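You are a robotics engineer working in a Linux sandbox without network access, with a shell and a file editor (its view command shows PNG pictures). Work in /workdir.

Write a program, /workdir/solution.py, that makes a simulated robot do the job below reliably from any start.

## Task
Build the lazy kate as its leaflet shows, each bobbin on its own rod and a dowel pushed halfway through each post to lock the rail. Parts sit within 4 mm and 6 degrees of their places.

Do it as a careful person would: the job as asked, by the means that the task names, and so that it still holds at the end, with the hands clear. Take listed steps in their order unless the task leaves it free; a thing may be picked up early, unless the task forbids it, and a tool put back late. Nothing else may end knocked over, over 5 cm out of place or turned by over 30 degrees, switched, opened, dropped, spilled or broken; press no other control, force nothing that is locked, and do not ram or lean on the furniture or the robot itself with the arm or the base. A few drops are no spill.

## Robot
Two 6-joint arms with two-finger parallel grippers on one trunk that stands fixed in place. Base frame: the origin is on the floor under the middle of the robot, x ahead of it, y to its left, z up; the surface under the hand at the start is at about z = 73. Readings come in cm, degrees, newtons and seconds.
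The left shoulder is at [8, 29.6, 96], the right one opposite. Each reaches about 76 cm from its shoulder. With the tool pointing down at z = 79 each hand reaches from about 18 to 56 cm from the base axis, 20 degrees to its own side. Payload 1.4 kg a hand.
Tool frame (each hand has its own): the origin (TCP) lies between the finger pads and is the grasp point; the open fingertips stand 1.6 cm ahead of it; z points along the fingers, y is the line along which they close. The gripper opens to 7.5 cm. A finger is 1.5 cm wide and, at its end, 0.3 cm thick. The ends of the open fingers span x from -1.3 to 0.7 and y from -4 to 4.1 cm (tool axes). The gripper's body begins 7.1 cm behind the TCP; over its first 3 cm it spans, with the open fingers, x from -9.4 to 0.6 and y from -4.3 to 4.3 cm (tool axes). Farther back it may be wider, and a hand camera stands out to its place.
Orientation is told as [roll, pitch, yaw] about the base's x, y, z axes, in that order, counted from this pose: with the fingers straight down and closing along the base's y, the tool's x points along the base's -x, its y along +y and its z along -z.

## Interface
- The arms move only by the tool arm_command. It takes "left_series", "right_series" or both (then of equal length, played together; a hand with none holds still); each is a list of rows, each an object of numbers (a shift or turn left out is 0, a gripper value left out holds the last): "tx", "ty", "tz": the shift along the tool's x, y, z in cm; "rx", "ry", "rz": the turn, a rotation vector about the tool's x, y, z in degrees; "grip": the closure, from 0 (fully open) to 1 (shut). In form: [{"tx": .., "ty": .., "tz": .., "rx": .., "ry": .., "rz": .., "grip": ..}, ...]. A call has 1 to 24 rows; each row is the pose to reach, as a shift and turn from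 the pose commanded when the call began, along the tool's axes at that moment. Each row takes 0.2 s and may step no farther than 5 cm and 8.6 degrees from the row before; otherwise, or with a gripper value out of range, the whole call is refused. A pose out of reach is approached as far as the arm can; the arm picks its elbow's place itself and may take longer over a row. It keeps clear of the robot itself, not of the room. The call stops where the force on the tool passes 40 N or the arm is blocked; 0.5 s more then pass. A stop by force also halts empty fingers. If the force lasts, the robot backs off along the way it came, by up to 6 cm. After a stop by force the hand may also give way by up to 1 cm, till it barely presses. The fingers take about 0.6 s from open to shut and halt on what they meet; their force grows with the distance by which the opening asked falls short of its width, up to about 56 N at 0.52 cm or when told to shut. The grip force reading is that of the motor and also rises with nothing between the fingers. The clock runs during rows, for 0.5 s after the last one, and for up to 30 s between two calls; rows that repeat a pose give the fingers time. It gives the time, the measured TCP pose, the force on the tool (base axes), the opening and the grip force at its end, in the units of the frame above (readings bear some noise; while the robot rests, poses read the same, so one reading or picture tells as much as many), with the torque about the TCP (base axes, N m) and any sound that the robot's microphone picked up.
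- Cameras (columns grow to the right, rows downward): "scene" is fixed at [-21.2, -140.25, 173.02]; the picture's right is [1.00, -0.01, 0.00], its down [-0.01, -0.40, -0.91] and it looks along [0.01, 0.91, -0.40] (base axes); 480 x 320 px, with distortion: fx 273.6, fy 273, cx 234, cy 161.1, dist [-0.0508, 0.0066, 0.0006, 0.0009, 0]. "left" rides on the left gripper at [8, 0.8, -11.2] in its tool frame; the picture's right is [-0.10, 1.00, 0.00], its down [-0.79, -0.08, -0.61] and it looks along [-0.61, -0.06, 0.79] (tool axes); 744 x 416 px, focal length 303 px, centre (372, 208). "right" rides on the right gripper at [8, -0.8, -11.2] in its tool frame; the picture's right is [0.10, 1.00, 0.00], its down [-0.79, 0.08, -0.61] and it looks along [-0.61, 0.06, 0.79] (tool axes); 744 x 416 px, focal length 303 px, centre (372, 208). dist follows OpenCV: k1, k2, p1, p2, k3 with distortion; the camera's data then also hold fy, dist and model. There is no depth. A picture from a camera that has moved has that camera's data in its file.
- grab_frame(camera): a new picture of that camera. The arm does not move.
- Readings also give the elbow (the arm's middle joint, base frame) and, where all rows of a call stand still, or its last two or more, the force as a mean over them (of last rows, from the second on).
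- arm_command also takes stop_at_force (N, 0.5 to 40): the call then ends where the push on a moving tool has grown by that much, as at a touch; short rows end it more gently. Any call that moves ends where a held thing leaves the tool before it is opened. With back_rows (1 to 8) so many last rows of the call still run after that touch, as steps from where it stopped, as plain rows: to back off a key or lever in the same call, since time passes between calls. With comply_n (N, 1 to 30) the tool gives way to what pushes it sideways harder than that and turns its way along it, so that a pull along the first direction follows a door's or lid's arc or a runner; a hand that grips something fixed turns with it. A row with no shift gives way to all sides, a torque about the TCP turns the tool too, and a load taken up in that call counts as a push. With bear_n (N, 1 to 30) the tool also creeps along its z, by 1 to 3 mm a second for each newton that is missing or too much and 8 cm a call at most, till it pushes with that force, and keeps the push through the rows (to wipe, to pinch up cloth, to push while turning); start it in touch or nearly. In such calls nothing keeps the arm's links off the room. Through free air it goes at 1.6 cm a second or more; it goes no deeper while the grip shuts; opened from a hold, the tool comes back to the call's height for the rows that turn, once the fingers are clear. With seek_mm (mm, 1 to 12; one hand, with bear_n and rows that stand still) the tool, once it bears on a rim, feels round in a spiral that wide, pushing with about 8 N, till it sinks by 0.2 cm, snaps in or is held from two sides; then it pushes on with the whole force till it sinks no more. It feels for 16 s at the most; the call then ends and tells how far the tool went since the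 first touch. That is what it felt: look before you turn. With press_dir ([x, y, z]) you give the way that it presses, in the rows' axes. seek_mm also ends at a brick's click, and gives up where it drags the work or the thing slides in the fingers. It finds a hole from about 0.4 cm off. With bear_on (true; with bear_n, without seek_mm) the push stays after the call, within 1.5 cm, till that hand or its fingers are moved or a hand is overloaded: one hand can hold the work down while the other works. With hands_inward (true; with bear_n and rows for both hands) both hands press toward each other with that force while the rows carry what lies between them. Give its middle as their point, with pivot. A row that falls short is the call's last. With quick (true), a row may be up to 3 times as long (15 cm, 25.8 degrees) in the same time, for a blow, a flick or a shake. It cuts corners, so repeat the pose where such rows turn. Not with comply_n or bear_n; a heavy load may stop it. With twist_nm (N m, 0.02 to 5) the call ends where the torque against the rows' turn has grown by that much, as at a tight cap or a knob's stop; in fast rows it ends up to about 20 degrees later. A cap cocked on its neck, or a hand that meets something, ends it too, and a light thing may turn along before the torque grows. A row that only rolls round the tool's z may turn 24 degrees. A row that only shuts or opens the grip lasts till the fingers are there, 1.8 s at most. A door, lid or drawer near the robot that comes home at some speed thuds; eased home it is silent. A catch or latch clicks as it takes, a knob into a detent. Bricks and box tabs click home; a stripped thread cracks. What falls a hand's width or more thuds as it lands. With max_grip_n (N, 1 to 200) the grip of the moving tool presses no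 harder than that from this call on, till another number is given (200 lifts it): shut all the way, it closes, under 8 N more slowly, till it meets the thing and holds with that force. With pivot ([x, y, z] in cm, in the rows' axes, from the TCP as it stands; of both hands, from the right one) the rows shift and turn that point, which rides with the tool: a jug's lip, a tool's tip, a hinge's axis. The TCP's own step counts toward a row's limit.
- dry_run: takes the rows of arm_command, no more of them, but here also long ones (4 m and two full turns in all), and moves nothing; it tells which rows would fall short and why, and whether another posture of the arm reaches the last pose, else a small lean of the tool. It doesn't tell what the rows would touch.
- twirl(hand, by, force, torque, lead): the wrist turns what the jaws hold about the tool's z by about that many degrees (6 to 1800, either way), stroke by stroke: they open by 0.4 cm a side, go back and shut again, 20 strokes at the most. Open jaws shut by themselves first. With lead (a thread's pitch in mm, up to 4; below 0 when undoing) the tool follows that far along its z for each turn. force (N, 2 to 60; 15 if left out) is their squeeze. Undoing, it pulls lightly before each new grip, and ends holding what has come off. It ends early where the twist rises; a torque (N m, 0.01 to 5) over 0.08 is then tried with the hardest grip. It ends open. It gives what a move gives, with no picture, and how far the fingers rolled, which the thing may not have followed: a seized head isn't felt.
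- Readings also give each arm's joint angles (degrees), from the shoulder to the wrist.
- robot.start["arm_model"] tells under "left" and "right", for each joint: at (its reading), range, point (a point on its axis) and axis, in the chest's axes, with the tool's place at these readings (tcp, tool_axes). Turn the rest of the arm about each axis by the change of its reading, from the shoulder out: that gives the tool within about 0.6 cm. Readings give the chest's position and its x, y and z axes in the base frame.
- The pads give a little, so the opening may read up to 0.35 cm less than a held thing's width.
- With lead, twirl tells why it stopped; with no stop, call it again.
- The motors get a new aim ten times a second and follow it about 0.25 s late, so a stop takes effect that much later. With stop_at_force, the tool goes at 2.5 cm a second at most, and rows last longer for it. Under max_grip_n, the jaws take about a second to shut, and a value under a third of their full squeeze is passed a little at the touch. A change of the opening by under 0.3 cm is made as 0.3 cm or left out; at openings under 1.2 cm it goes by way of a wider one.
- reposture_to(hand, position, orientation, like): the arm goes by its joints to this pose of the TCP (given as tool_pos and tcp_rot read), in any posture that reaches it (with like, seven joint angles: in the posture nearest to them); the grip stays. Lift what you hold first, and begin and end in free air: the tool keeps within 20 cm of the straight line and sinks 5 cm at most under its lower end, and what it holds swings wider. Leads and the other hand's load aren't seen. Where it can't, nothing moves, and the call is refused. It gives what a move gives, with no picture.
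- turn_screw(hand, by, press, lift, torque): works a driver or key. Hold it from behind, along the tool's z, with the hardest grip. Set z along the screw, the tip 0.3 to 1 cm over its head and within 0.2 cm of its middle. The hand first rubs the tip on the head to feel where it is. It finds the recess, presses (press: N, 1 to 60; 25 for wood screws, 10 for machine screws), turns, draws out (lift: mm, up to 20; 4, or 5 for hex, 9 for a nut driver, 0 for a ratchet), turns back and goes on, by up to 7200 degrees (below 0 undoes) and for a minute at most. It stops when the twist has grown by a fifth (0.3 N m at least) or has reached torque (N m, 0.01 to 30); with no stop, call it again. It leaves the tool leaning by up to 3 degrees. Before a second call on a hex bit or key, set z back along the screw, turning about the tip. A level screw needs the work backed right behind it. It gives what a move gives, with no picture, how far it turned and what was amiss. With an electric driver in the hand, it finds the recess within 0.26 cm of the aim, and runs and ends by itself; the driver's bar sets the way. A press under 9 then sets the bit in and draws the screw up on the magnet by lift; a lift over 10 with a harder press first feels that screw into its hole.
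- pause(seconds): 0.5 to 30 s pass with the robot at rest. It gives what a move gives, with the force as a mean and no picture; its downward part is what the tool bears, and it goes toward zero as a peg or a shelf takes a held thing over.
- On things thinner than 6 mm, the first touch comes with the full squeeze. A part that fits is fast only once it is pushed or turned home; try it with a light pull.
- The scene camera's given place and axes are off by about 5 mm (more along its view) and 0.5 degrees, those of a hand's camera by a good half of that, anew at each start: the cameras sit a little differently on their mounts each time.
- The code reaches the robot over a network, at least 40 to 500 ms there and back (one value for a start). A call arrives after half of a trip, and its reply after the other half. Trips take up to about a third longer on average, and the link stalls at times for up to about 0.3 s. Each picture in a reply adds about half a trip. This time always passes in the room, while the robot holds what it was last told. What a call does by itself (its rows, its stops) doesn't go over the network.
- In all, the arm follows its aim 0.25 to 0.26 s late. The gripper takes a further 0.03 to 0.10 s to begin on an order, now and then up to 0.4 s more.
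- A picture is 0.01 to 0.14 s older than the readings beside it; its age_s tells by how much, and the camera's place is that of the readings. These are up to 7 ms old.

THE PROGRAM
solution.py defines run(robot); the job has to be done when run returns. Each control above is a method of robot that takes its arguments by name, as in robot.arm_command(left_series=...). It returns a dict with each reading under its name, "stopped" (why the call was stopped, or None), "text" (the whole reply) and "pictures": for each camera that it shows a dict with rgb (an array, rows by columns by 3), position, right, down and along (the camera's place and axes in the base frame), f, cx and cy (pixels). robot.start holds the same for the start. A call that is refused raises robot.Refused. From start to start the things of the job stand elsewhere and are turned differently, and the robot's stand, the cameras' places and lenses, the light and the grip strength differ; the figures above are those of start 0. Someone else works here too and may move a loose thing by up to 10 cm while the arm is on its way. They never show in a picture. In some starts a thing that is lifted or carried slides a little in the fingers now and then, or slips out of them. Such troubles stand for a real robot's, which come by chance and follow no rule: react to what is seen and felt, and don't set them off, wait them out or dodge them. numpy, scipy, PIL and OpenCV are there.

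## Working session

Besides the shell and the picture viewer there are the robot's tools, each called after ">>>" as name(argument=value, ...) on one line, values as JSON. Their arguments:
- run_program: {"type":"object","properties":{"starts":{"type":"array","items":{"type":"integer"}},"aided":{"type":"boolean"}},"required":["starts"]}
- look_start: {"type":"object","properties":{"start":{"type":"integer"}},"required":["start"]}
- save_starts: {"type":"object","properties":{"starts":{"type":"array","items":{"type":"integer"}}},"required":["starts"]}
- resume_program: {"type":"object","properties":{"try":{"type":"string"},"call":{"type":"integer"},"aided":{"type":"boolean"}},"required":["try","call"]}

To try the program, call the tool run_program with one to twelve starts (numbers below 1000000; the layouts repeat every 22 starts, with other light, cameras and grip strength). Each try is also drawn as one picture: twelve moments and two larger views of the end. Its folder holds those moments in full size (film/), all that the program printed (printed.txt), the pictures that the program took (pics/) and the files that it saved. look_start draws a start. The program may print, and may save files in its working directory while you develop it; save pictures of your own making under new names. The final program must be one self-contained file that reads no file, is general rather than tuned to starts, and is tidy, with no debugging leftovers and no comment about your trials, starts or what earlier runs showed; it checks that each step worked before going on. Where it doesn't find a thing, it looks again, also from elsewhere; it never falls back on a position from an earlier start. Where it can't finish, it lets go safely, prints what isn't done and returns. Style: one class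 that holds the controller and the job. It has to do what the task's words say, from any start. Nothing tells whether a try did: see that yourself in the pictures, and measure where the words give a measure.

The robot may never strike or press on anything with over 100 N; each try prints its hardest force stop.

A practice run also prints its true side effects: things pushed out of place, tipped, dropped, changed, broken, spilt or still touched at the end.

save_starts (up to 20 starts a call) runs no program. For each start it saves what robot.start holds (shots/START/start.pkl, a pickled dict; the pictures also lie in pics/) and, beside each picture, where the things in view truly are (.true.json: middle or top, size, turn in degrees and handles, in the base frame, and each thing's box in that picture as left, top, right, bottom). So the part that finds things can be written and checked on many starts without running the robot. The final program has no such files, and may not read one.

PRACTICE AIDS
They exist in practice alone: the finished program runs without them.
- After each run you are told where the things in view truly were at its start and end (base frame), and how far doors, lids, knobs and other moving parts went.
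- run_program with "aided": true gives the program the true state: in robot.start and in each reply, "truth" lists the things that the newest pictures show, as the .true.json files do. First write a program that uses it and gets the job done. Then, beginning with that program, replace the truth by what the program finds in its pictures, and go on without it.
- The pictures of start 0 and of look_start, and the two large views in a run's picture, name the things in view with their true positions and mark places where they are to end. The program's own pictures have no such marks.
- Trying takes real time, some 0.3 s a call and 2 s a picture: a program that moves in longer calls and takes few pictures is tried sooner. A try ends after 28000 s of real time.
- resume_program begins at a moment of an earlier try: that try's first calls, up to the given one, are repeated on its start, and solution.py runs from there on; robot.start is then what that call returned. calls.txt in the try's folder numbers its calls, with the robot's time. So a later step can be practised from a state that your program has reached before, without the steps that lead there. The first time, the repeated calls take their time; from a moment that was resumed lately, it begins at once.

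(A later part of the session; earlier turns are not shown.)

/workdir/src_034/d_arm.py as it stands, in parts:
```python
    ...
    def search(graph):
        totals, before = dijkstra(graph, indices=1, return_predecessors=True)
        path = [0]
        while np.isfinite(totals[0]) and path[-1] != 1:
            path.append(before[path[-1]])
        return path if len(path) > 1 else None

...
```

>>> run_program(starts=[105,106,107,108,109,110,111,112,113,114,115,116])

```text
start 105: the program ran to its end; ended at 1103 s after 693 calls; force stops 0; side effects: none; picture: runs/036_start105/film.png
truly, at the start (base frame, cm): leather brake washer middle [31.5, 46.0, 74.9], turned -90.0 degrees; red plying bobbin middle [44.7, -26.0, 78.9], turned 45.0 degrees; steel bobbin rod middle [51.5, 38.5, 81.4], turned -90.0 degrees; leather brake washer middle [31.5, 38.5, 74.9], turned -90.0 degrees; yellow plying bobbin middle [52.9, -14.8, 78.9], turned 176.0 degrees; steel bobbin rod middle [51.5, 32.0, 81.4], turned -90.0 degrees; leather brake washer middle [31.5, 31.0, 74.9], turned -90.0 degrees; blue plying bobbin middle [61.3, -24.1, 78.9], turned -36.0 degrees; end post middle [41.5, 43.0, 82.3], turned -90.0 degrees; locking dowel middle [29.0, -16.0, 75.4], turned -90.0 degrees; end post middle [41.5, 34.0, 82.3], turned -90.0 degrees; locking dowel middle [29.0, -22.0, 75.4], turned -90.0 degrees; top rail middle [27.6, 4.2, 75.1], turned -111.0 degrees; wooden yarn guide middle [51.5, -29.0, 78.3], turned -90.0 degrees; black tension peg middle [33.0, -50.5, 74.1], turned -12.0 degrees; lazy kate base middle [41.5, 8.0, 75.1], turned -90.0 degrees
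truly, at the end (base frame, cm): steel bobbin rod middle [42.7, 15.0, 81.9], turned -104.0 degrees; red plying bobbin middle [42.8, 15.0, 81.8], turned 78.0 degrees; steel bobbin rod middle [42.7, 8.0, 81.9], turned -135.0 degrees; yellow plying bobbin middle [42.8, 8.0, 81.8], turned -146.0 degrees; steel bobbin rod middle [42.8, 1.0, 81.9], turned -134.0 degrees; blue plying bobbin middle [42.8, 1.0, 81.8], turned 51.0 degrees; end post middle [42.7, 20.8, 82.7], turned -90.0 degrees; locking dowel middle [42.8, -4.8, 89.1], turned -90.0 degrees; end post middle [42.8, -4.8, 82.7], turned -90.0 degrees; locking dowel middle [42.8, 20.8, 89.1], turned -90.0 degrees; top rail middle [42.7, 8.0, 88.1], turned -90.0 degrees; wooden yarn guide middle [37.9, 4.5, 78.9], turned -90.0 degrees; black tension peg middle [38.0, 18.0, 77.0], turned 12.0 degrees; lazy kate base middle [41.5, 8.0, 75.1], turned -90.0 degrees
The lazy kate is built.
calls 693 real 1548 cpu 193

start 106: the program ran to its end; ended at 1359 s after 673 calls; force stops 0; side effects: none; picture: runs/036_start106/film.png
truly, at the start (base frame, cm): steel bobbin rod middle [56.5, 40.0, 81.4], turned -90.0 degrees; leather brake washer middle [36.5, 41.0, 74.9], turned -90.0 degrees; red plying bobbin middle [64.5, -36.2, 78.9], turned -105.0 degrees; steel bobbin rod middle [56.5, 33.5, 81.4], turned -90.0 degrees; leather brake washer middle [36.5, 33.5, 74.9], turned -90.0 degrees; yellow plying bobbin middle [50.8, -23.3, 78.9], turned -7.0 degrees; steel bobbin rod middle [56.5, 27.0, 81.4], turned -90.0 degrees; leather brake washer middle [36.5, 26.0, 74.9], turned -90.0 degrees; blue plying bobbin middle [52.8, -48.7, 75.7], turned 165.0 degrees; end post middle [46.5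, 38.0, 82.3], turned -90.0 degrees; locking dowel middle [34.0, -21.0, 75.4], turned -90.0 degrees; end post middle [46.5, 29.0, 82.3], turned -90.0 degrees; locking dowel middle [34.0, -27.0, 75.4], turned -90.0 degrees; top rail middle [32.5, 3.0, 75.3], turned -90.0 degrees; wooden yarn guide middle [56.5, -34.0, 78.3], turned -90.0 degrees; black tension peg middle [35.9, -38.7, 76.2], turned -13.0 degrees
truly, at the end (base frame, cm): steel bobbin rod middle [47.8, 9.9, 81.9], turned -91.0 degrees; red plying bobbin middle [47.8, 9.9, 81.8], turned -57.0 degrees; steel bobbin rod middle [47.8, 3.0, 81.9], turned -122.0 degrees; yellow plying bobbin middle [47.8, 3.0, 81.8], turned 37.0 degrees; steel bobbin rod middle [47.8, -4.0, 81.9], turned -124.0 degrees; blue plying bobbin middle [47.9, -4.0, 81.8], turned -141.0 degrees; end post middle [47.8, 15.8, 82.7], turned -90.0 degrees; locking dowel middle [47.9, -9.9, 89.1], turned -90.0 degrees; end post middle [47.8, -9.9, 82.7], turned -90.0 degrees; locking dowel middle [47.7, 15.8, 89.1], turned -90.0 degrees; top rail middle [47.8, 2.9, 88.1], turned -90.0 degrees; wooden yarn guide middle [42.9, -0.5, 78.9], turned -90.0 degrees; black tension peg middle [43.1, 13.0, 77.0], turned 69.0 degrees; lazy kate base middle [46.6, 2.9, 75.1], turned -90.0 degrees
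The lazy kate is built.
calls 673 real 1810 cpu 184

start 107: the program ran to its end; ended at 1187 s after 662 calls; force stops 0; side effects: none; picture: runs/036_start107/film.png
truly, at the start (base frame, cm): steel bobbin rod middle [56.5, 35.0, 81.4], turned -90.0 degrees; leather brake washer middle [36.5, 36.0, 74.9], turned -90.0 degrees; red plying bobbin middle [47.0, -27.9, 78.9], turned -3.0 degrees; steel bobbin rod middle [56.5, 28.5, 81.4], turned -90.0 degrees; leather brake washer middle [36.5, 28.5, 74.9], turned -90.0 degrees; yellow plying bobbin middle [58.8, -6.5, 78.9], turned -45.0 degrees; steel bobbin rod middle [56.5, 22.0, 81.4], turned -90.0 degrees; leather brake washer middle [36.5, 21.0, 74.9], turned -90.0 degrees; blue plying bobbin middle [65.4, -36.6, 78.9], turned -36.0 degrees; end post middle [46.5, 33.0, 82.3], turned -90.0 degrees; locking dowel middle [34.0, -26.0, 75.4], turned -90.0 degrees; end post middle [46.5, 24.0, 82.3], turned -90.0 degrees; locking dowel middle [34.0, -32.0, 75.4], turned -90.0 degrees; top rail middle [32.5, -2.0, 75.3], turned -90.0 degrees; wooden yarn guide middle [56.5, -39.0, 78.3], turned -90.0 degrees; black tension peg middle [44.8, -38.4, 76.2], turned 88.0 degrees
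truly, at the end (base frame, cm): steel bobbin rod middle [47.7, 5.0, 81.9], turned -75.0 degrees; red plying bobbin middle [47.7, 5.0, 81.8], turned 67.0 degrees; steel bobbin rod middle [47.7, -1.9, 81.9], turned -123.0 degrees; yellow plying bobbin middle [47.7, -1.9, 81.8], turned -120.0 degrees; steel bobbin rod middle [47.7, -9.0, 81.9], turned -123.0 degrees; blue plying bobbin middle [47.7, -9.0, 81.8], turned 33.0 degrees; end post middle [47.7, 10.9, 82.7], turned -90.0 degrees; locking dowel middle [47.6, -14.8, 89.1], turned -90.0 degrees; end post middle [47.7, -14.8, 82.7], turned -90.0 degrees; locking dowel middle [47.7, 10.8, 89.1], turned -91.0 degrees; top rail middle [47.7, -2.0, 88.1], turned -90.0 degrees; wooden yarn guide middle [42.8, -5.5, 78.9], turned -90.0 degrees; black tension peg middle [43.1, 8.1, 77.0], turned 117.0 degrees
The lazy kate is built.
calls 662 real 1609 cpu 179

start 108: the program ran to its end; ended at 1117 s after 632 calls; force stops 0; side effects: none; picture: runs/036_start108/film.png
truly, at the start (base frame, cm): steel bobbin rod middle [56.5, 45.0, 81.4], turned -90.0 degrees; leather brake washer middle [36.5, 46.0, 74.9], turned -90.0 degrees; red plying bobbin middle [35.3, -11.2, 78.9], turned -93.0 degrees; steel bobbin rod middle [56.5, 38.5, 81.4], turned -90.0 degrees; leather brake washer middle [36.5, 38.5, 74.9], turned -90.0 degrees; yellow plying bobbin middle [64.1, -25.8, 78.9], turned 23.0 degrees; steel bobbin rod middle [56.5, 32.0, 81.4], turned -90.0 degrees; leather brake washer middle [36.5, 31.0, 74.9], turned -90.0 degrees; blue plying bobbin middle [46.8, -14.6, 78.9], turned -68.0 degrees; end post middle [46.5, 43.0, 82.3], turned -90.0 degrees; locking dowel middle [34.0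, -16.0, 75.4], turned -90.0 degrees; end post middle [46.5, 34.0, 82.3], turned -90.0 degrees; locking dowel middle [34.0, -22.0, 75.4], turned -90.0 degrees; top rail middle [36.9, 8.5, 74.5], turned 93.0 degrees; wooden yarn guide middle [56.5, -29.0, 78.3], turned -90.0 degrees; black tension peg middle [53.3, -21.2, 76.2], turned -97.0 degrees
truly, at the end (base frame, cm): steel bobbin rod middle [47.8, 14.9, 81.9], turned -101.0 degrees; red plying bobbin middle [47.8, 14.9, 81.8], turned -99.0 degrees; steel bobbin rod middle [47.8, 8.0, 81.9], turned -133.0 degrees; yellow plying bobbin middle [47.8, 8.0, 81.8], turned 33.0 degrees; steel bobbin rod middle [47.8, 1.0, 81.9], turned -120.0 degrees; blue plying bobbin middle [47.8, 0.9, 81.8], turned -89.0 degrees; end post middle [47.8, 20.7, 82.7], turned -90.0 degrees; locking dowel middle [47.8, -4.8, 89.1], turned -90.0 degrees; end post middle [47.8, -4.8, 82.7], turned -90.0 degrees; locking dowel middle [47.9, 20.7, 89.1], turned -90.0 degrees; top rail middle [47.8, 8.0, 88.1], turned 90.0 degrees; wooden yarn guide middle [42.9, 4.5, 78.9], turned -90.0 degrees; black tension peg middle [43.0, 17.9, 77.0], turned -92.0 degrees; lazy kate base middle [46.6, 8.0, 75.1], turned -90.0 degrees
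The lazy kate is built.
calls 632 real 1510 cpu 179

start 109: the program ran to its end; ended at 1208 s after 664 calls; force stops 0; side effects: none; picture: runs/036_start109/film.png
truly, at the start (base frame, cm): steel bobbin rod middle [56.5, 40.0, 81.4], turned -90.0 degrees; leather brake washer middle [36.5, 41.0, 74.9], turned -90.0 degrees; red plying bobbin middle [42.0, -35.7, 78.9], turned 115.0 degrees; steel bobbin rod middle [56.5, 33.5, 81.4], turned -90.0 degrees; leather brake washer middle [36.5, 33.5, 74.9], turned -90.0 degrees; yellow plying bobbin middle [63.0, -30.3, 78.9], turned -27.0 degrees; steel bobbin rod middle [56.5, 27.0, 81.4], turned -90.0 degrees; leather brake washer middle [36.5, 26.0, 74.9], turned -90.0 degrees; blue plying bobbin middle [48.4, -19.2, 78.9], turned -46.0 degrees; end post middle [46.5, 38.0, 82.3], turned -90.0 degrees; locking dowel middle [34.0, -21.0, 75.4], turned -90.0 degrees; end post middle [46.5, 29.0, 82.3], turned -90.0 degrees; locking dowel middle [34.0, -27.0, 75.4], turned -90.0 degrees; top rail middle [32.5, -1.7, 75.1], turned -76.0 degrees; wooden yarn guide middle [56.5, -34.0, 78.3], turned -90.0 degrees; black tension peg middle [28.1, -28.0, 76.2], turned -71.0 degrees
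truly, at the end (base frame, cm): steel bobbin rod middle [47.4, 9.8, 81.9], turned -101.0 degrees; red plying bobbin middle [47.4, 9.9, 81.8], turned -163.0 degrees; steel bobbin rod middle [47.5, 2.9, 81.9], turned -124.0 degrees; yellow plying bobbin middle [47.4, 2.9, 81.8], turned -22.0 degrees; steel bobbin rod middle [47.5, -4.2, 81.9], turned -124.0 degrees; blue plying bobbin middle [47.5, -4.2, 81.8], turned 20.0 degrees; end post middle [47.4, 15.6, 82.7], turned -90.0 degrees; locking dowel middle [47.6, -10.0, 89.1], turned -90.0 degrees; end post middle [47.5, -9.9, 82.7], turned -90.0 degrees; locking dowel middle [47.3, 15.6, 89.1], turned -90.0 degrees; top rail middle [47.4, 2.8, 88.1], turned -90.0 degrees; wooden yarn guide middle [42.6, -0.6, 78.9], turned -91.0 degrees; black tension peg middle [42.7, 12.8, 77.0], turned 12.0 degrees
The lazy kate is built.
calls 664 real 1656 cpu 193

start 110: the program ran to its end; ended at 1040 s after 621 calls; force stops 0; side effects: none; picture: runs/036_start110/film.png
truly, at the start (base frame, cm): steel bobbin rod middle [56.5, 45.0, 81.4], turned -90.0 degrees; leather brake washer middle [36.5, 46.0, 74.9], turned -90.0 degrees; red plying bobbin middle [66.3, -20.8, 78.9], turned -77.0 degrees; steel bobbin rod middle [56.5, 38.5, 81.4], turned -90.0 degrees; leather brake washer middle [36.5, 38.5, 74.9], turned -90.0 degrees; yellow plying bobbin middle [59.4, -11.7, 78.9], turned 57.0 degrees; steel bobbin rod middle [56.5, 32.0, 81.4], turned -90.0 degrees; leather brake washer middle [36.5, 31.0, 74.9], turned -90.0 degrees; blue plying bobbin middle [50.0, -17.8, 78.9], turned 162.0 degrees; end post middle [46.5, 43.0, 82.3], turned -90.0 degrees; locking dowel middle [34.0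, -16.0, 75.4], turned -90.0 degrees; end post middle [46.5, 34.0, 82.3], turned -90.0 degrees; locking dowel middle [34.0, -22.0, 75.4], turned -90.0 degrees; top rail middle [32.5, 8.0, 75.3], turned -90.0 degrees; wooden yarn guide middle [56.5, -29.0, 78.3], turned -90.0 degrees; black tension peg middle [44.3, -31.5, 76.2], turned 7.0 degrees
truly, at the end (base frame, cm): steel bobbin rod middle [47.8, 14.9, 81.9], turned -103.0 degrees; red plying bobbin middle [47.8, 14.9, 81.8], turned -22.0 degrees; steel bobbin rod middle [47.8, 8.0, 81.9], turned -135.0 degrees; yellow plying bobbin middle [47.8, 7.9, 81.8], turned 119.0 degrees; steel bobbin rod middle [47.7, 1.0, 81.9], turned -120.0 degrees; blue plying bobbin middle [47.7, 1.0, 81.8], turned 136.0 degrees; end post middle [47.8, 20.8, 82.7], turned -90.0 degrees; locking dowel middle [47.6, -4.8, 89.1], turned -90.0 degrees; end post middle [47.8, -4.8, 82.7], turned -90.0 degrees; locking dowel middle [47.8, 20.7, 89.1], turned -90.0 degrees; top rail middle [47.8, 8.0, 88.1], turned -90.0 degrees; wooden yarn guide middle [42.9, 4.5, 78.9], turned -90.0 degrees; black tension peg middle [43.0, 17.9, 77.0], turned 26.0 degrees; lazy kate base middle [46.5, 8.0, 75.1], turned -90.0 degrees
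The lazy kate is built.
calls 621 real 1431 cpu 179

start 111: the program ran to its end; ended at 1153 s after 692 calls; force stops 0; side effects: none; picture: runs/036_start111/film.png
truly, at the start (base frame, cm): steel bobbin rod middle [56.5, 40.0, 81.4], turned -90.0 degrees; leather brake washer middle [36.5, 41.0, 74.9], turned -90.0 degrees; red plying bobbin middle [29.1, -38.8, 78.9], turned 120.0 degrees; steel bobbin rod middle [56.5, 33.5, 81.4], turned -90.0 degrees; leather brake washer middle [36.5, 33.5, 74.9], turned -90.0 degrees; yellow plying bobbin middle [64.8, -25.1, 78.9], turned 23.0 degrees; steel bobbin rod middle [56.5, 27.0, 81.4], turned -90.0 degrees; leather brake washer middle [36.5, 26.0, 74.9], turned -90.0 degrees; blue plying bobbin middle [58.6, -8.7, 78.9], turned -38.0 degrees; end post middle [46.5, 38.0, 82.3], turned -90.0 degrees; locking dowel middle [34.0, -21.0, 75.4], turned -90.0 degrees; end post middle [46.5, 29.0, 82.3], turned -90.0 degrees; locking dowel middle [34.0, -27.0, 75.4], turned -90.0 degrees; top rail middle [35.2, 6.0, 74.9], turned -101.0 degrees; wooden yarn guide middle [56.5, -34.0, 78.3], turned -90.0 degrees; black tension peg middle [60.1, -37.8, 76.2], turned -129.0 degrees
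truly, at the end (base frame, cm): steel bobbin rod middle [47.8, 10.0, 81.9], turned -104.0 degrees; red plying bobbin middle [47.8, 10.0, 81.8], turned -162.0 degrees; steel bobbin rod middle [47.7, 3.0, 81.9], turned -121.0 degrees; yellow plying bobbin middle [47.8, 3.0, 81.8], turned 63.0 degrees; steel bobbin rod middle [47.8, -4.0, 81.9], turned -136.0 degrees; blue plying bobbin middle [47.8, -4.0, 81.8], turned -2.0 degrees; end post middle [47.8, 15.8, 82.7], turned -90.0 degrees; locking dowel middle [47.9, -9.7, 89.1], turned -90.0 degrees; end post middle [47.7, -9.8, 82.7], turned -90.0 degrees; locking dowel middle [47.8, 15.9, 89.1], turned -90.0 degrees; top rail middle [47.8, 3.0, 88.1], turned -90.0 degrees; wooden yarn guide middle [42.8, -0.5, 78.9], turned -91.0 degrees; black tension peg middle [43.1, 13.0, 77.0], turned -158.0 degrees; lazy kate base middle [46.5, 3.0, 75.1], turned -90.0 degrees
The lazy kate is built.
calls 692 real 1583 cpu 202

start 112: the program ran to its end; ended at 1326 s after 702 calls; force stops 0; side effects: none; picture: runs/036_start112/film.png
truly, at the start (base frame, cm): leather brake washer middle [31.5, 36.0, 74.9], turned -90.0 degrees; red plying bobbin middle [44.7, -40.2, 78.9], turned -109.0 degrees; steel bobbin rod middle [51.5, 28.5, 81.4], turned -90.0 degrees; leather brake washer middle [31.5, 28.5, 74.9], turned -90.0 degrees; yellow plying bobbin middle [34.4, -53.9, 75.7], turned 171.0 degrees; steel bobbin rod middle [51.5, 22.0, 81.4], turned -90.0 degrees; leather brake washer middle [31.5, 21.0, 74.9], turned -90.0 degrees; blue plying bobbin middle [53.3, -11.5, 78.9], turned -48.0 degrees; end post middle [41.5, 33.0, 82.3], turned -90.0 degrees; locking dowel middle [29.0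, -26.0, 75.4], turned -90.0 degrees; end post middle [41.5, 24.0, 82.3], turned -90.0 degrees; locking dowel middle [29.0, -32.0, 75.4], turned -90.0 degrees; top rail middle [27.3, 2.7, 75.1], turned 105.0 degrees; wooden yarn guide middle [51.5, -39.0, 78.3], turned -90.0 degrees; lazy kate base middle [41.5, -2.0, 75.1], turned -90.0 degrees; blue work board middle [50.5, -2.0, 74.9], turned -90.0 degrees
truly, at the end (base frame, cm): steel bobbin rod middle [42.7, 4.9, 81.9], turned -76.0 degrees; red plying bobbin middle [42.7, 4.9, 81.8], turned -33.0 degrees; steel bobbin rod middle [42.7, -2.1, 81.9], turned -146.0 degrees; yellow plying bobbin middle [42.7, -2.1, 81.8], turned -157.0 degrees; steel bobbin rod middle [42.7, -9.1, 81.9], turned -124.0 degrees; blue plying bobbin middle [42.7, -9.0, 81.8], turned -10.0 degrees; end post middle [42.7, 10.8, 82.7], turned -90.0 degrees; locking dowel middle [42.9, -14.9, 89.1], turned -90.0 degrees; end post middle [42.8, -14.9, 82.7], turned -90.0 degrees; locking dowel middle [42.8, 10.8, 89.1], turned -90.0 degrees; top rail middle [42.7, -2.0, 88.1], turned 90.0 degrees; wooden yarn guide middle [37.9, -5.5, 78.9], turned -89.0 degrees; black tension peg middle [38.1, 8.0, 77.0], turned 161.0 degrees; lazy kate base middle [41.6, -2.1, 75.1], turned -90.0 degrees
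The lazy kate is built.
calls 702 real 1752 cpu 198

start 113: the program ran to its end; ended at 1265 s after 666 calls; force stops 0; side effects: none; picture: runs/036_start113/film.png
truly, at the start (base frame, cm): steel bobbin rod middle [56.5, 45.0, 81.4], turned -90.0 degrees; leather brake washer middle [36.5, 46.0, 74.9], turned -90.0 degrees; red plying bobbin middle [46.7, -21.0, 78.9], turned 179.0 degrees; steel bobbin rod middle [56.5, 38.5, 81.4], turned -90.0 degrees; leather brake washer middle [36.5, 38.5, 74.9], turned -90.0 degrees; yellow plying bobbin middle [65.3, -22.0, 78.9], turned 66.0 degrees; steel bobbin rod middle [56.5, 32.0, 81.4], turned -90.0 degrees; leather brake washer middle [36.5, 31.0, 74.9], turned -90.0 degrees; blue plying bobbin middle [55.5, -19.1, 78.9], turned 27.0 degrees; end post middle [46.5, 43.0, 82.3], turned -90.0 degrees; locking dowel middle [34.0, -16.0, 75.4], turned -90.0 degrees; end post middle [46.5, 34.0, 82.3], turned -90.0 degrees; locking dowel middle [34.0, -22.0, 75.4], turned -90.0 degrees; top rail middle [32.5, 8.0, 75.3], turned -90.0 degrees; wooden yarn guide middle [56.5, -29.0, 78.3], turned -90.0 degrees; black tension peg middle [28.5, -30.0, 76.2], turned 24.0 degrees
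truly, at the end (base frame, cm): steel bobbin rod middle [47.8, 15.0, 81.9], turned -89.0 degrees; red plying bobbin middle [47.8, 14.9, 81.8], turned -138.0 degrees; steel bobbin rod middle [47.8, 8.0, 81.9], turned -134.0 degrees; yellow plying bobbin middle [47.9, 8.0, 81.8], turned 59.0 degrees; steel bobbin rod middle [47.8, 1.0, 81.9], turned -123.0 degrees; blue plying bobbin middle [47.8, 1.0, 81.8], turned 75.0 degrees; end post middle [47.8, 20.8, 82.7], turned -90.0 degrees; locking dowel middle [47.9, -4.8, 89.1], turned -90.0 degrees; end post middle [47.8, -4.8, 82.7], turned -90.0 degrees; locking dowel middle [47.9, 20.7, 89.1], turned -90.0 degrees; top rail middle [47.8, 8.0, 88.1], turned -90.0 degrees; wooden yarn guide middle [42.8, 4.4, 78.9], turned -90.0 degrees; black tension peg middle [43.1, 18.0, 77.0], turned 93.0 degrees; lazy kate base middle [46.6, 8.0, 75.1], turned -90.0 degrees
The lazy kate is built.
calls 666 real 1711 cpu 188

start 114: the program ran to its end; ended at 1011 s after 644 calls; force stops 0; side effects: none; picture: runs/036_start114/film.png
truly, at the start (base frame, cm): steel bobbin rod middle [51.5, 45.0, 81.4], turned -90.0 degrees; leather brake washer middle [31.5, 46.0, 74.9], turned -90.0 degrees; red plying bobbin middle [60.0, -24.0, 78.9], turned 136.0 degrees; steel bobbin rod middle [51.5, 38.5, 81.4], turned -90.0 degrees; leather brake washer middle [31.5, 38.5, 74.9], turned -90.0 degrees; yellow plying bobbin middle [41.1, -32.2, 78.9], turned 87.0 degrees; steel bobbin rod middle [51.5, 32.0, 81.4], turned -90.0 degrees; leather brake washer middle [31.5, 31.0, 74.9], turned -90.0 degrees; blue plying bobbin middle [49.3, -16.2, 78.9], turned 136.0 degrees; end post middle [41.5,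 43.0, 82.3], turned -90.0 degrees; locking dowel middle [29.0, -16.0, 75.4], turned -90.0 degrees; end post middle [41.5, 34.0, 82.3], turned -90.0 degrees; locking dowel middle [29.0, -22.0, 75.4], turned -90.0 degrees; top rail middle [23.2, 8.7, 74.5], turned 93.0 degrees; wooden yarn guide middle [51.5, -29.0, 78.3], turned -90.0 degrees; black tension peg middle [59.1, -33.8, 76.2], turned -47.0 degrees
truly, at the end (base frame, cm): steel bobbin rod middle [42.7, 14.9, 81.9], turned -103.0 degrees; red plying bobbin middle [42.8, 14.9, 81.8], turned -159.0 degrees; steel bobbin rod middle [42.8, 7.9, 81.9], turned -133.0 degrees; yellow plying bobbin middle [42.8, 7.9, 81.8], turned 146.0 degrees; steel bobbin rod middle [42.7, 1.0, 81.9], turned -134.0 degrees; blue plying bobbin middle [42.8, 1.0, 81.8], turned -166.0 degrees; end post middle [42.7, 20.7, 82.7], turned -90.0 degrees; locking dowel middle [42.8, -4.9, 89.1], turned -90.0 degrees; end post middle [42.8, -4.9, 82.7], turned -90.0 degrees; locking dowel middle [42.6, 20.7, 89.1], turned -90.0 degrees; top rail middle [42.7, 7.9, 88.1], turned 90.0 degrees; wooden yarn guide middle [37.9, 4.5, 78.9], turned -90.0 degrees; black tension peg middle [38.0, 18.0, 77.0], turned -40.0 degrees; lazy kate base middle [41.5, 7.9, 75.1], turned -90.0 degrees; blue work board middle [50.5, 8.0, 74.9], turned -90.0 degrees
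The lazy kate is built.
calls 644 real 1480 cpu 178

start 115: the program ran to its end; ended at 1205 s after 653 calls; force stops 0; side effects: none; picture: runs/036_start115/film.png
truly, at the start (base frame, cm): steel bobbin rod middle [56.5, 35.0, 81.4], turned -90.0 degrees; leather brake washer middle [36.5, 36.0, 74.9], turned -90.0 degrees; red plying bobbin middle [48.6, -53.1, 75.7], turned 174.0 degrees; steel bobbin rod middle [56.5, 28.5, 81.4], turned -90.0 degrees; leather brake washer middle [36.5, 28.5, 74.9], turned -90.0 degrees; yellow plying bobbin middle [62.6, -40.5, 78.9], turned 1.0 degrees; steel bobbin rod middle [56.5, 22.0, 81.4], turned -90.0 degrees; leather brake washer middle [36.5, 21.0, 74.9], turned -90.0 degrees; blue plying bobbin middle [59.0, -12.7, 78.9], turned -14.0 degrees; end post middle [46.5, 33.0, 82.3], turned -90.0 degrees; locking dowel middle [34.0, -26.0, 75.4], turned -90.0 degrees; end post middle [46.5, 24.0, 82.3], turned -90.0 degrees; locking dowel middle [34.0, -32.0, 75.4], turned -90.0 degrees; top rail middle [29.9, -6.4, 74.9], turned -100.0 degrees; wooden yarn guide middle [56.5, -39.0, 78.3], turned -90.0 degrees; black tension peg middle [66.1, -32.3, 76.2], turned -3.0 degrees
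truly, at the end (base frame, cm): steel bobbin rod middle [47.7, 5.0, 81.9], turned -91.0 degrees; red plying bobbin middle [47.7, 5.0, 81.8], turned 162.0 degrees; steel bobbin rod middle [47.7, -2.0, 81.9], turned -135.0 degrees; yellow plying bobbin middle [47.7, -2.0, 81.8], turned 51.0 degrees; steel bobbin rod middle [47.7, -9.0, 81.9], turned -124.0 degrees; blue plying bobbin middle [47.7, -9.0, 81.8], turned 23.0 degrees; end post middle [47.8, 10.8, 82.7], turned -90.0 degrees; locking dowel middle [47.9, -14.8, 89.1], turned -90.0 degrees; end post middle [47.7, -14.8, 82.7], turned -90.0 degrees; locking dowel middle [47.8, 10.8, 89.1], turned -90.0 degrees; top rail middle [47.7, -2.0, 88.1], turned -90.0 degrees; wooden yarn guide middle [42.8, -5.4, 78.9], turned -90.0 degrees; black tension peg middle [43.1, 8.0, 77.0], turned 13.0 degrees
The lazy kate is built.
calls 653 real 1602 cpu 186

start 116: the program ran to its end; ended at 1342 s after 648 calls; force stops 0; side effects: none; picture: runs/036_start116/film.png
truly, at the start (base frame, cm): steel bobbin rod middle [51.5, 35.0, 81.4], turned -90.0 degrees; leather brake washer middle [31.5, 36.0, 74.9], turned -90.0 degrees; red plying bobbin middle [37.7, -39.7, 78.9], turned -58.0 degrees; leather brake washer middle [31.5, 28.5, 74.9], turned -90.0 degrees; yellow plying bobbin middle [27.6, -43.0, 78.9], turned 131.0 degrees; steel bobbin rod middle [51.5, 22.0, 81.4], turned -90.0 degrees; leather brake washer middle [31.5, 21.0, 74.9], turned -90.0 degrees; blue plying bobbin middle [53.8, -19.9, 78.9], turned -46.0 degrees; end post middle [41.5, 33.0, 82.3], turned -90.0 degrees; locking dowel middle [29.0, -26.0, 75.4], turned -90.0 degrees; end post middle [41.5, 24.0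, 82.3], turned -90.0 degrees; locking dowel middle [29.0, -32.0, 75.4], turned -90.0 degrees; top rail middle [27.5, -2.0, 75.3], turned -90.0 degrees; wooden yarn guide middle [51.5, -39.0, 78.3], turned -90.0 degrees; black tension peg middle [57.5, -33.2, 76.2], turned 5.0 degrees; drop spindle middle [-10.3, 77.4, 108.4], turned -90.0 degrees
truly, at the end (base frame, cm): steel bobbin rod middle [42.8, 5.0, 81.9], turned -76.0 degrees; red plying bobbin middle [42.8, 5.0, 81.8], turned 30.0 degrees; steel bobbin rod middle [42.7, -2.0, 81.9], turned -135.0 degrees; yellow plying bobbin middle [42.8, -2.0, 81.8], turned -131.0 degrees; steel bobbin rod middle [42.7, -9.0, 81.9], turned -124.0 degrees; blue plying bobbin middle [42.8, -8.9, 81.8], turned 20.0 degrees; end post middle [42.8, 10.8, 82.7], turned -90.0 degrees; locking dowel middle [42.9, -14.8, 89.1], turned -90.0 degrees; end post middle [42.7, -14.8, 82.7], turned -90.0 degrees; locking dowel middle [42.8, 10.7, 89.1], turned -90.0 degrees; top rail middle [42.7, -2.1, 88.1], turned -90.0 degrees; wooden yarn guide middle [37.9, -5.5, 78.9], turned -90.0 degrees; black tension peg middle [38.1, 8.1, 77.0], turned 32.0 degrees
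The lazy kate is built.
calls 648 real 1761 cpu 182
```

```bash
cd /workdir && for s in $(seq 105 116); do echo "== $s"; grep -h "TROUBLE\|GRIP FAILED\|AUDIT" runs/036_start$s/notes.txt | grep -v "dowel does not sit" | cut -c1-150; echo "dowel retries $(grep -c 'dowel does not sit' runs/036_start$s/notes.txt) seeks $(grep -c seek_mm runs/036_start$s/calls.txt)"; done
```

```text
== 105
dowel retries 3 seeks 0
== 106
[122] TROUBLE the rod does not sit right
dowel retries 2 seeks 0
== 107
[394] TROUBLE the rail slipped in the right hand
dowel retries 2 seeks 0
== 108
dowel retries 2 seeks 0
== 109
[63] TROUBLE the post slipped in the left hand
dowel retries 2 seeks 0
== 110
dowel retries 2 seeks 0
== 111
dowel retries 2 seeks 0
== 112
dowel retries 3 seeks 0
== 113
[357] AUDIT rod
dowel retries 2 seeks 0
== 114
[265] TROUBLE the washer does not go in
dowel retries 2 seeks 0
== 115
dowel retries 2 seeks 0
== 116
dowel retries 2 seeks 0
```

View /workdir/runs/036_start109/film.png

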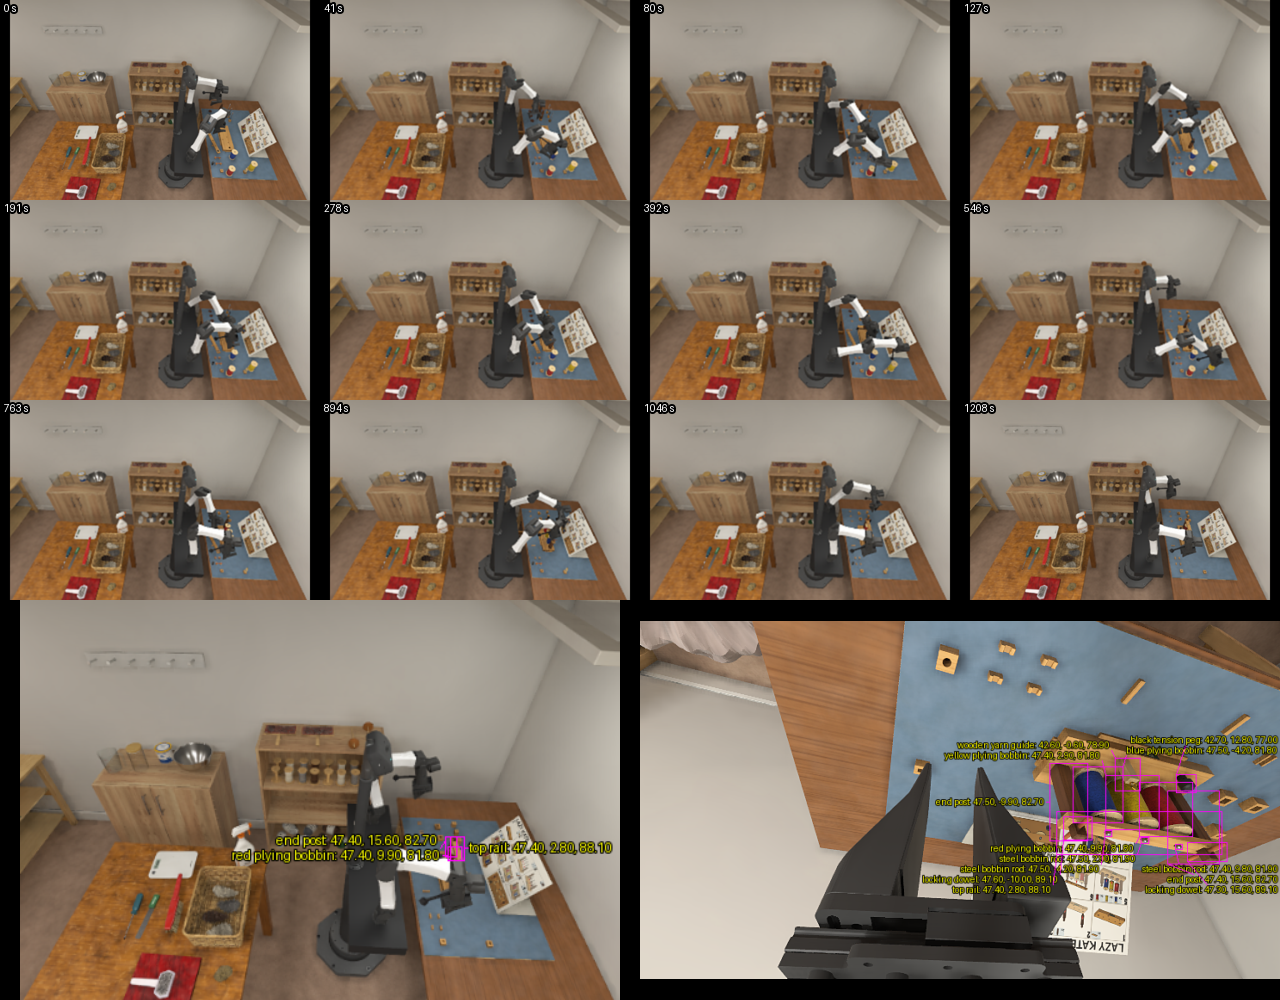

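```bash
cd /workdir && awk -F'[][]' '$2>=55 && $2<=135' runs/036_start109/notes.txt | grep -v "anchor\|route\| sight \| held " | cut -c1-230 | head -90
```

```text
[56] t=107.8 left n=5  tool=[-1.58 34.97 12.82] F=[-2.4, -0.5, -0.4] gap=4.62 
[58] t=110.5 left n=6 {'stop_at_force': 15} tool=[ 0.26 34.87 10.6 ] F=[-3.3, -0.9, 1.4] gap=4.62 
[58] miss [ 0.13  0.14 -0.18]
[59] t=112.2 left n=1 {'max_grip_n': 200} tool=[ 0.43 34.92 10.65] F=[0.7, -0.2, 3.0] gap=2.7 
[60] t=114.1 left n=6  tool=[ 0.4  34.89 13.23] F=[-0.4, 0.0, -2.5] gap=2.7 
[61] SLID [ 1.22  0.01  1.74 -0.11 -1.65  0.08] 22 60
[61] PLAN post left 4.9 grip [ 0.62 -0.   12.56] toolz [ 0.5   0.   -0.87] drop 0.0 stop None
[62] t=119.6 left n=16  tool=[ 1.76 12.95 19.26] F=[-3.6, 2.3, -1.6] gap=1.64 
[63] TROUBLE the post slipped in the left hand
[63] AGAIN post 
[63] PLAN post left 4.9 grip [ 0.62 -0.   12.56] toolz [ 0.47 -0.   -0.88] drop 0.0 stop None
[64] t=123.3 left n=3  tool=[ 1.97 12.74 19.13] F=[-0.5, 0.7, 1.3] gap=1.64 
[65] t=126.7 right n=13  tool=[-7.76 -6.27 17.42] F=[-2.0, -1.8, 0.3] gap=7.5 
[67] SLID [ 1.62  0.04  1.6   1.05 -0.25  2.11] 18 53
[67] OFF height=3.69 aside=0.41 angle=3.32 rise=0.00  | host  doubt [0.01 0.02 0.  ]
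[68] t=132.2 left n=9 {'stop_at_force': 15} tool=[ 2.5  12.65 19.03] F=[-0.5, 0.7, 0.2] gap=1.64 
[70] OFF height=3.73 aside=0.15 angle=1.96 rise=0.00  | host  doubt [0.01 0.02 0.  ]
[71] t=136.9 left n=9 {'stop_at_force': 15} tool=[ 2.5  12.77 17.72] F=[-0.7, -0.2, 1.7] gap=1.64 
[73] OFF height=2.29 aside=0.10 angle=1.28 rise=0.00  | host  doubt [0.01 0.01 0.  ]
[73] ERR [-0.03  0.08  0.  ]
[74] t=142.6 left n=14 {'stop_at_force': 12} tool=[ 3.39 12.54 16.71] F=[-2.6, 1.2, 6.5] gap=1.64 
[76] SLID [-0.03  0.01 -0.03  0.5   6.59  1.48] 34 58
[76] OFF height=1.59 aside=0.55 angle=4.37 rise=0.00  | host  doubt [0.01 0.02 0.  ]
[79] SLID [ 0.03 -0.03  0.09  0.16  1.99  0.29] 63 75
[79] OFF height=0.63 aside=0.63 angle=5.00 rise=0.00  | host  doubt [0.01 0.02 0.  ]
[80] t=154.0 left n=8 {'stop_at_force': 12} tool=[ 2.52 12.78 15.42] F=[3.9, -0.2, 5.0] gap=1.61 
[82] OFF height=0.04 aside=0.02 angle=0.76 rise=0.00  | host  doubt [0.01 0.02 0.  ]
[83] t=157.6 left n=1 {'max_grip_n': 200} tool=[ 2.57 12.79 15.45] F=[0.6, 0.9, 0.0] gap=2.42 
[84] t=160.3 left n=10  tool=[-1.37 12.57 20.4 ] F=[0.9, -0.7, -2.1] gap=2.42 
[86] seated post [(0.88, 189, 0.01), (0.88, 190, 0.01), (0.88, 189, 0.01)]
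[86] CONFIRM post True height=0.01 aside=0.03 angle=1.00 rise=0.00  axial 0.02
[86] STEP rod ck_86.pkl t=160.3 cpu=32
[86] PLAN rod left 10.3 grip [0. 0. 7.] toolz [ 0.77  0.   -0.64] drop 0.0 stop None
[87] t=164.9 left n=11  tool=[ 5.36 24.1  10.78] F=[0.3, -0.7, 0.8] gap=2.42 
[89] t=167.3 left n=5  tool=[ 8.18 24.06  8.27] F=[-3.4, -0.1, 1.9] gap=2.42 
[91] t=169.8 left n=5 {'stop_at_force': 15} tool=[10.14 23.88  7.18] F=[-2.2, 0.4, 1.9] gap=2.42 
[91] miss [0.1  0.11 0.17]
[92] t=171.0 left n=1 {'max_grip_n': 200} tool=[10.24 23.91  7.25] F=[-0.6, 0.5, 1.1] gap=0.65 
[93] t=173.6 left n=9  tool=[10.37 23.88 10.95] F=[-0.3, -1.2, -3.6] gap=0.65 
[94] PLAN rod left 5.0 grip [0.06 0.01 7.21] toolz [ 0.77 -0.   -0.64] drop 0.0 stop None
[95] t=178.8 right n=18  tool=[-17.02 -37.08  28.47] F=[1.7, 1.1, 0.5] gap=7.5 
[96] t=183.1 left n=17  tool=[ 1.35 -6.9  15.39] F=[-1.5, 0.9, 1.1] gap=0.65 
[97] t=185.5 right n=8  tool=[ -8.37 -22.32  21.68] F=[-3.5, -2.0, -0.2] gap=7.5 
[99] OFF height=7.65 aside=0.17 angle=0.62 rise=0.00  | host  doubt [0.01 0.01 0.  ]
[100] t=190.7 left n=9 {'stop_at_force': 15} tool=[ 1.06 -7.03 11.45] F=[0.4, -0.7, 1.3] gap=0.65 
[102] OFF height=3.68 aside=0.26 angle=0.42 rise=0.00  | host  doubt [0.   0.01 0.  ]
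[103] t=194.8 left n=9 {'stop_at_force': 15} tool=[ 1.3  -7.09 10.14] F=[-1.5, 0.4, 0.5] gap=0.65 
[105] OFF height=2.36 aside=0.07 angle=0.22 rise=0.00  | host  doubt [0.   0.01 0.  ]
[105] ERR [ 0.07  0.01 -0.  ]
[106] t=200.1 left n=14 {'stop_at_force': 12} tool=[ 1.62 -7.54  9.47] F=[-1.3, 1.8, 0.7] gap=0.65 STOP stopped in row 14 (left hand): the force on the tool changed by as much as was asked; the commanded pose now lies on the row's
[108] OFF height=1.78 aside=0.41 angle=0.55 rise=0.00  | host  doubt [-0.    0.01  0.  ]
[111] OFF height=0.06 aside=0.38 angle=2.74 rise=0.00  | host  doubt [-0.    0.01  0.  ]
[112] t=211.0 left n=5 {'stop_at_force': 12} tool=[ 1.6  -7.56  7.82] F=[-1.4, 0.4, -1.0] gap=0.68 
[114] OFF height=0.07 aside=0.33 angle=1.27 rise=0.00  | host  doubt [0.   0.01 0.  ]
[115] t=213.5 left n=1 {'max_grip_n': 200} tool=[ 1.42 -7.38  7.59] F=[1.9, -1.3, 0.4] gap=1.46 
[116] t=215.9 left n=8  tool=[-1.72 -4.27 10.66] F=[2.2, -2.5, -2.2] gap=1.46 
[118] seated rod [(0.76, 209, -0.14), (0.76, 209, -0.14), (0.77, 209, -0.14)]
[118] CONFIRM rod True height=-0.15 aside=0.31 angle=2.88 rise=0.00  axial 0.02
[118] STEP rod ck_118.pkl t=215.9 cpu=38
[118] PLAN rod left 10.4 grip [0. 0. 7.] toolz [ 0.64  0.   -0.77] drop 0.0 stop None
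[119] t=222.2 left n=19  tool=[ 6.69 30.21 11.61] F=[-3.9, -0.5, -0.2] gap=1.46 
[120] t=223.3 left n=1 {'max_grip_n': 200} tool=[ 6.68 30.2  11.6 ] F=[-1.0, 0.1, 0.7] gap=2.57 
[122] t=225.7 left n=5  tool=[ 8.23 30.43  9.09] F=[2.4, -0.2, 0.3] gap=2.57 
[124] t=228.3 left n=6 {'stop_at_force': 15} tool=[10.14 30.6   7.15] F=[-5.2, -0.2, 1.0] gap=2.57 
[124] miss [ 0.08 -0.12  0.13]
[125] t=229.9 left n=1 {'max_grip_n': 200} tool=[10.18 30.56  7.14] F=[-2.0, -0.7, 3.1] gap=0.65 
[126] t=232.2 left n=8  tool=[10.16 30.62 10.95] F=[0.6, -0.3, -2.8] gap=0.65 
[127] PLAN rod left 5.1 grip [ 0.04 -0.    7.16] toolz [ 0.63  0.   -0.77] drop 0.0 stop None
[128] t=237.2 left n=17  tool=[ 1.05 -0.   15.01] F=[-1.8, 1.6, -0.5] gap=0.65 
[129] t=239.3 right n=6  tool=[ -8.36 -17.83  18.67] F=[1.7, 0.1, 0.3] gap=7.5 
[131] OFF height=7.40 aside=0.30 angle=0.30 rise=0.00  | host  doubt [0.   0.01 0.  ]
[132] t=244.2 left n=9 {'stop_at_force': 15} tool=[ 1.5  -0.1  11.54] F=[-0.3, 0.2, 1.1] gap=0.65 
[134] OFF height=3.87 aside=0.24 angle=0.50 rise=0.00  | host  doubt [0.   0.01 0.  ]
[135] t=248.4 left n=9 {'stop_at_force': 15} tool=[ 1.25 -0.   10.11] F=[0.4, -0.2, 1.3] gap=0.65 
```

```bash
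cd /workdir && cat > big.py <<'E'
import re,sys,numpy as np
for r in sys.argv[1:]:
    step=''
    out=[]
    for l in open(f'runs/{r}/notes.txt'):
        m=re.search(r'\] (STEP|AGAIN) (\S+)',l)
        if m: step=m.group(2)
        m=re.search(r'^\[(\d+)\].* F=\[(.*?)\]',l)
        if m:
            F=np.array(eval(m.group(2)))
            if np.linalg.norm(F)>13: out.append(f'{m.group(1)}:{step}:{F.round().astype(int).tolist()}')
    print(r,*out)
E
python big.py $(for s in $(seq 105 116); do echo 036_start$s; done); grep -c . runs/036_start109/calls.txt; grep -n "bear\|seek" runs/036_start109/calls.txt | head -20; grep "STOP" runs/036_start109/notes.txt | cut -c1-200
```

```text
036_start105
036_start106 110:rod:[-7, 6, 14] 116:rod:[-19, 18, 21]
036_start107 642:guide:[-5, -4, 12]
036_start108 177:rod:[-7, 4, 16] 180:rod:[-10, 4, 19]
036_start109 601:peg:[-6, 4, 34]
036_start110
036_start111 592:peg:[-8, -5, 13]
036_start112
036_start113 53:post:[-5, 4, 12]
036_start114 136:rod:[-9, 3, 12]
036_start115
036_start116
664
[77] t=149.2 left n=6 {'bear_n': 9, 'seek_mm': 4} tool=[ 3.72 12.67 16.02] F=[-2.7, 0.7, -0.2] gap=1.61 STOP stopped in row 6 (left hand): it sank and bears again, or is held from two sides; the comma
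[106] t=200.1 left n=14 {'stop_at_force': 12} tool=[ 1.62 -7.54  9.47] F=[-1.3, 1.8, 0.7] gap=0.65 STOP stopped in row 14 (left hand): the force on the tool changed by as much as was asked; the comman
[109] t=207.7 left n=6 {'bear_n': 9, 'seek_mm': 4} tool=[ 1.65 -7.58  7.84] F=[-0.6, 0.6, 3.2] gap=0.68 STOP stopped in row 6 (left hand): it sank and bears again, or is held from two sides; the comma
[141] t=258.1 left n=14 {'stop_at_force': 12} tool=[ 1.41 -0.22  9.29] F=[1.5, -1.2, 0.5] gap=0.65 STOP stopped in row 14 (left hand): the force on the tool changed by as much as was asked; the comman
[179] t=335.2 left n=6 {'bear_n': 9, 'seek_mm': 4} tool=[1.86 6.98 9.45] F=[-1.1, 0.4, 0.6] gap=0.68 STOP stopped in row 6 (left hand): it sank and bears again, or is held from two sides; the commande
[598] t=1084.4 left n=14 {'stop_at_force': 12} tool=[-3.46 10.04  6.21] F=[1.3, -0.1, -1.5] gap=2.05 STOP stopped in row 13 (left hand): the force on the tool changed by as much as was asked; the comm
[604] t=1107.7 left n=9 {'stop_at_force': 12} tool=[-3.78  9.85  4.83] F=[0.0, 0.6, 2.0] gap=2.05 STOP stopped in row 8 (left hand): the force on the tool changed by as much as was asked; the commande
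```

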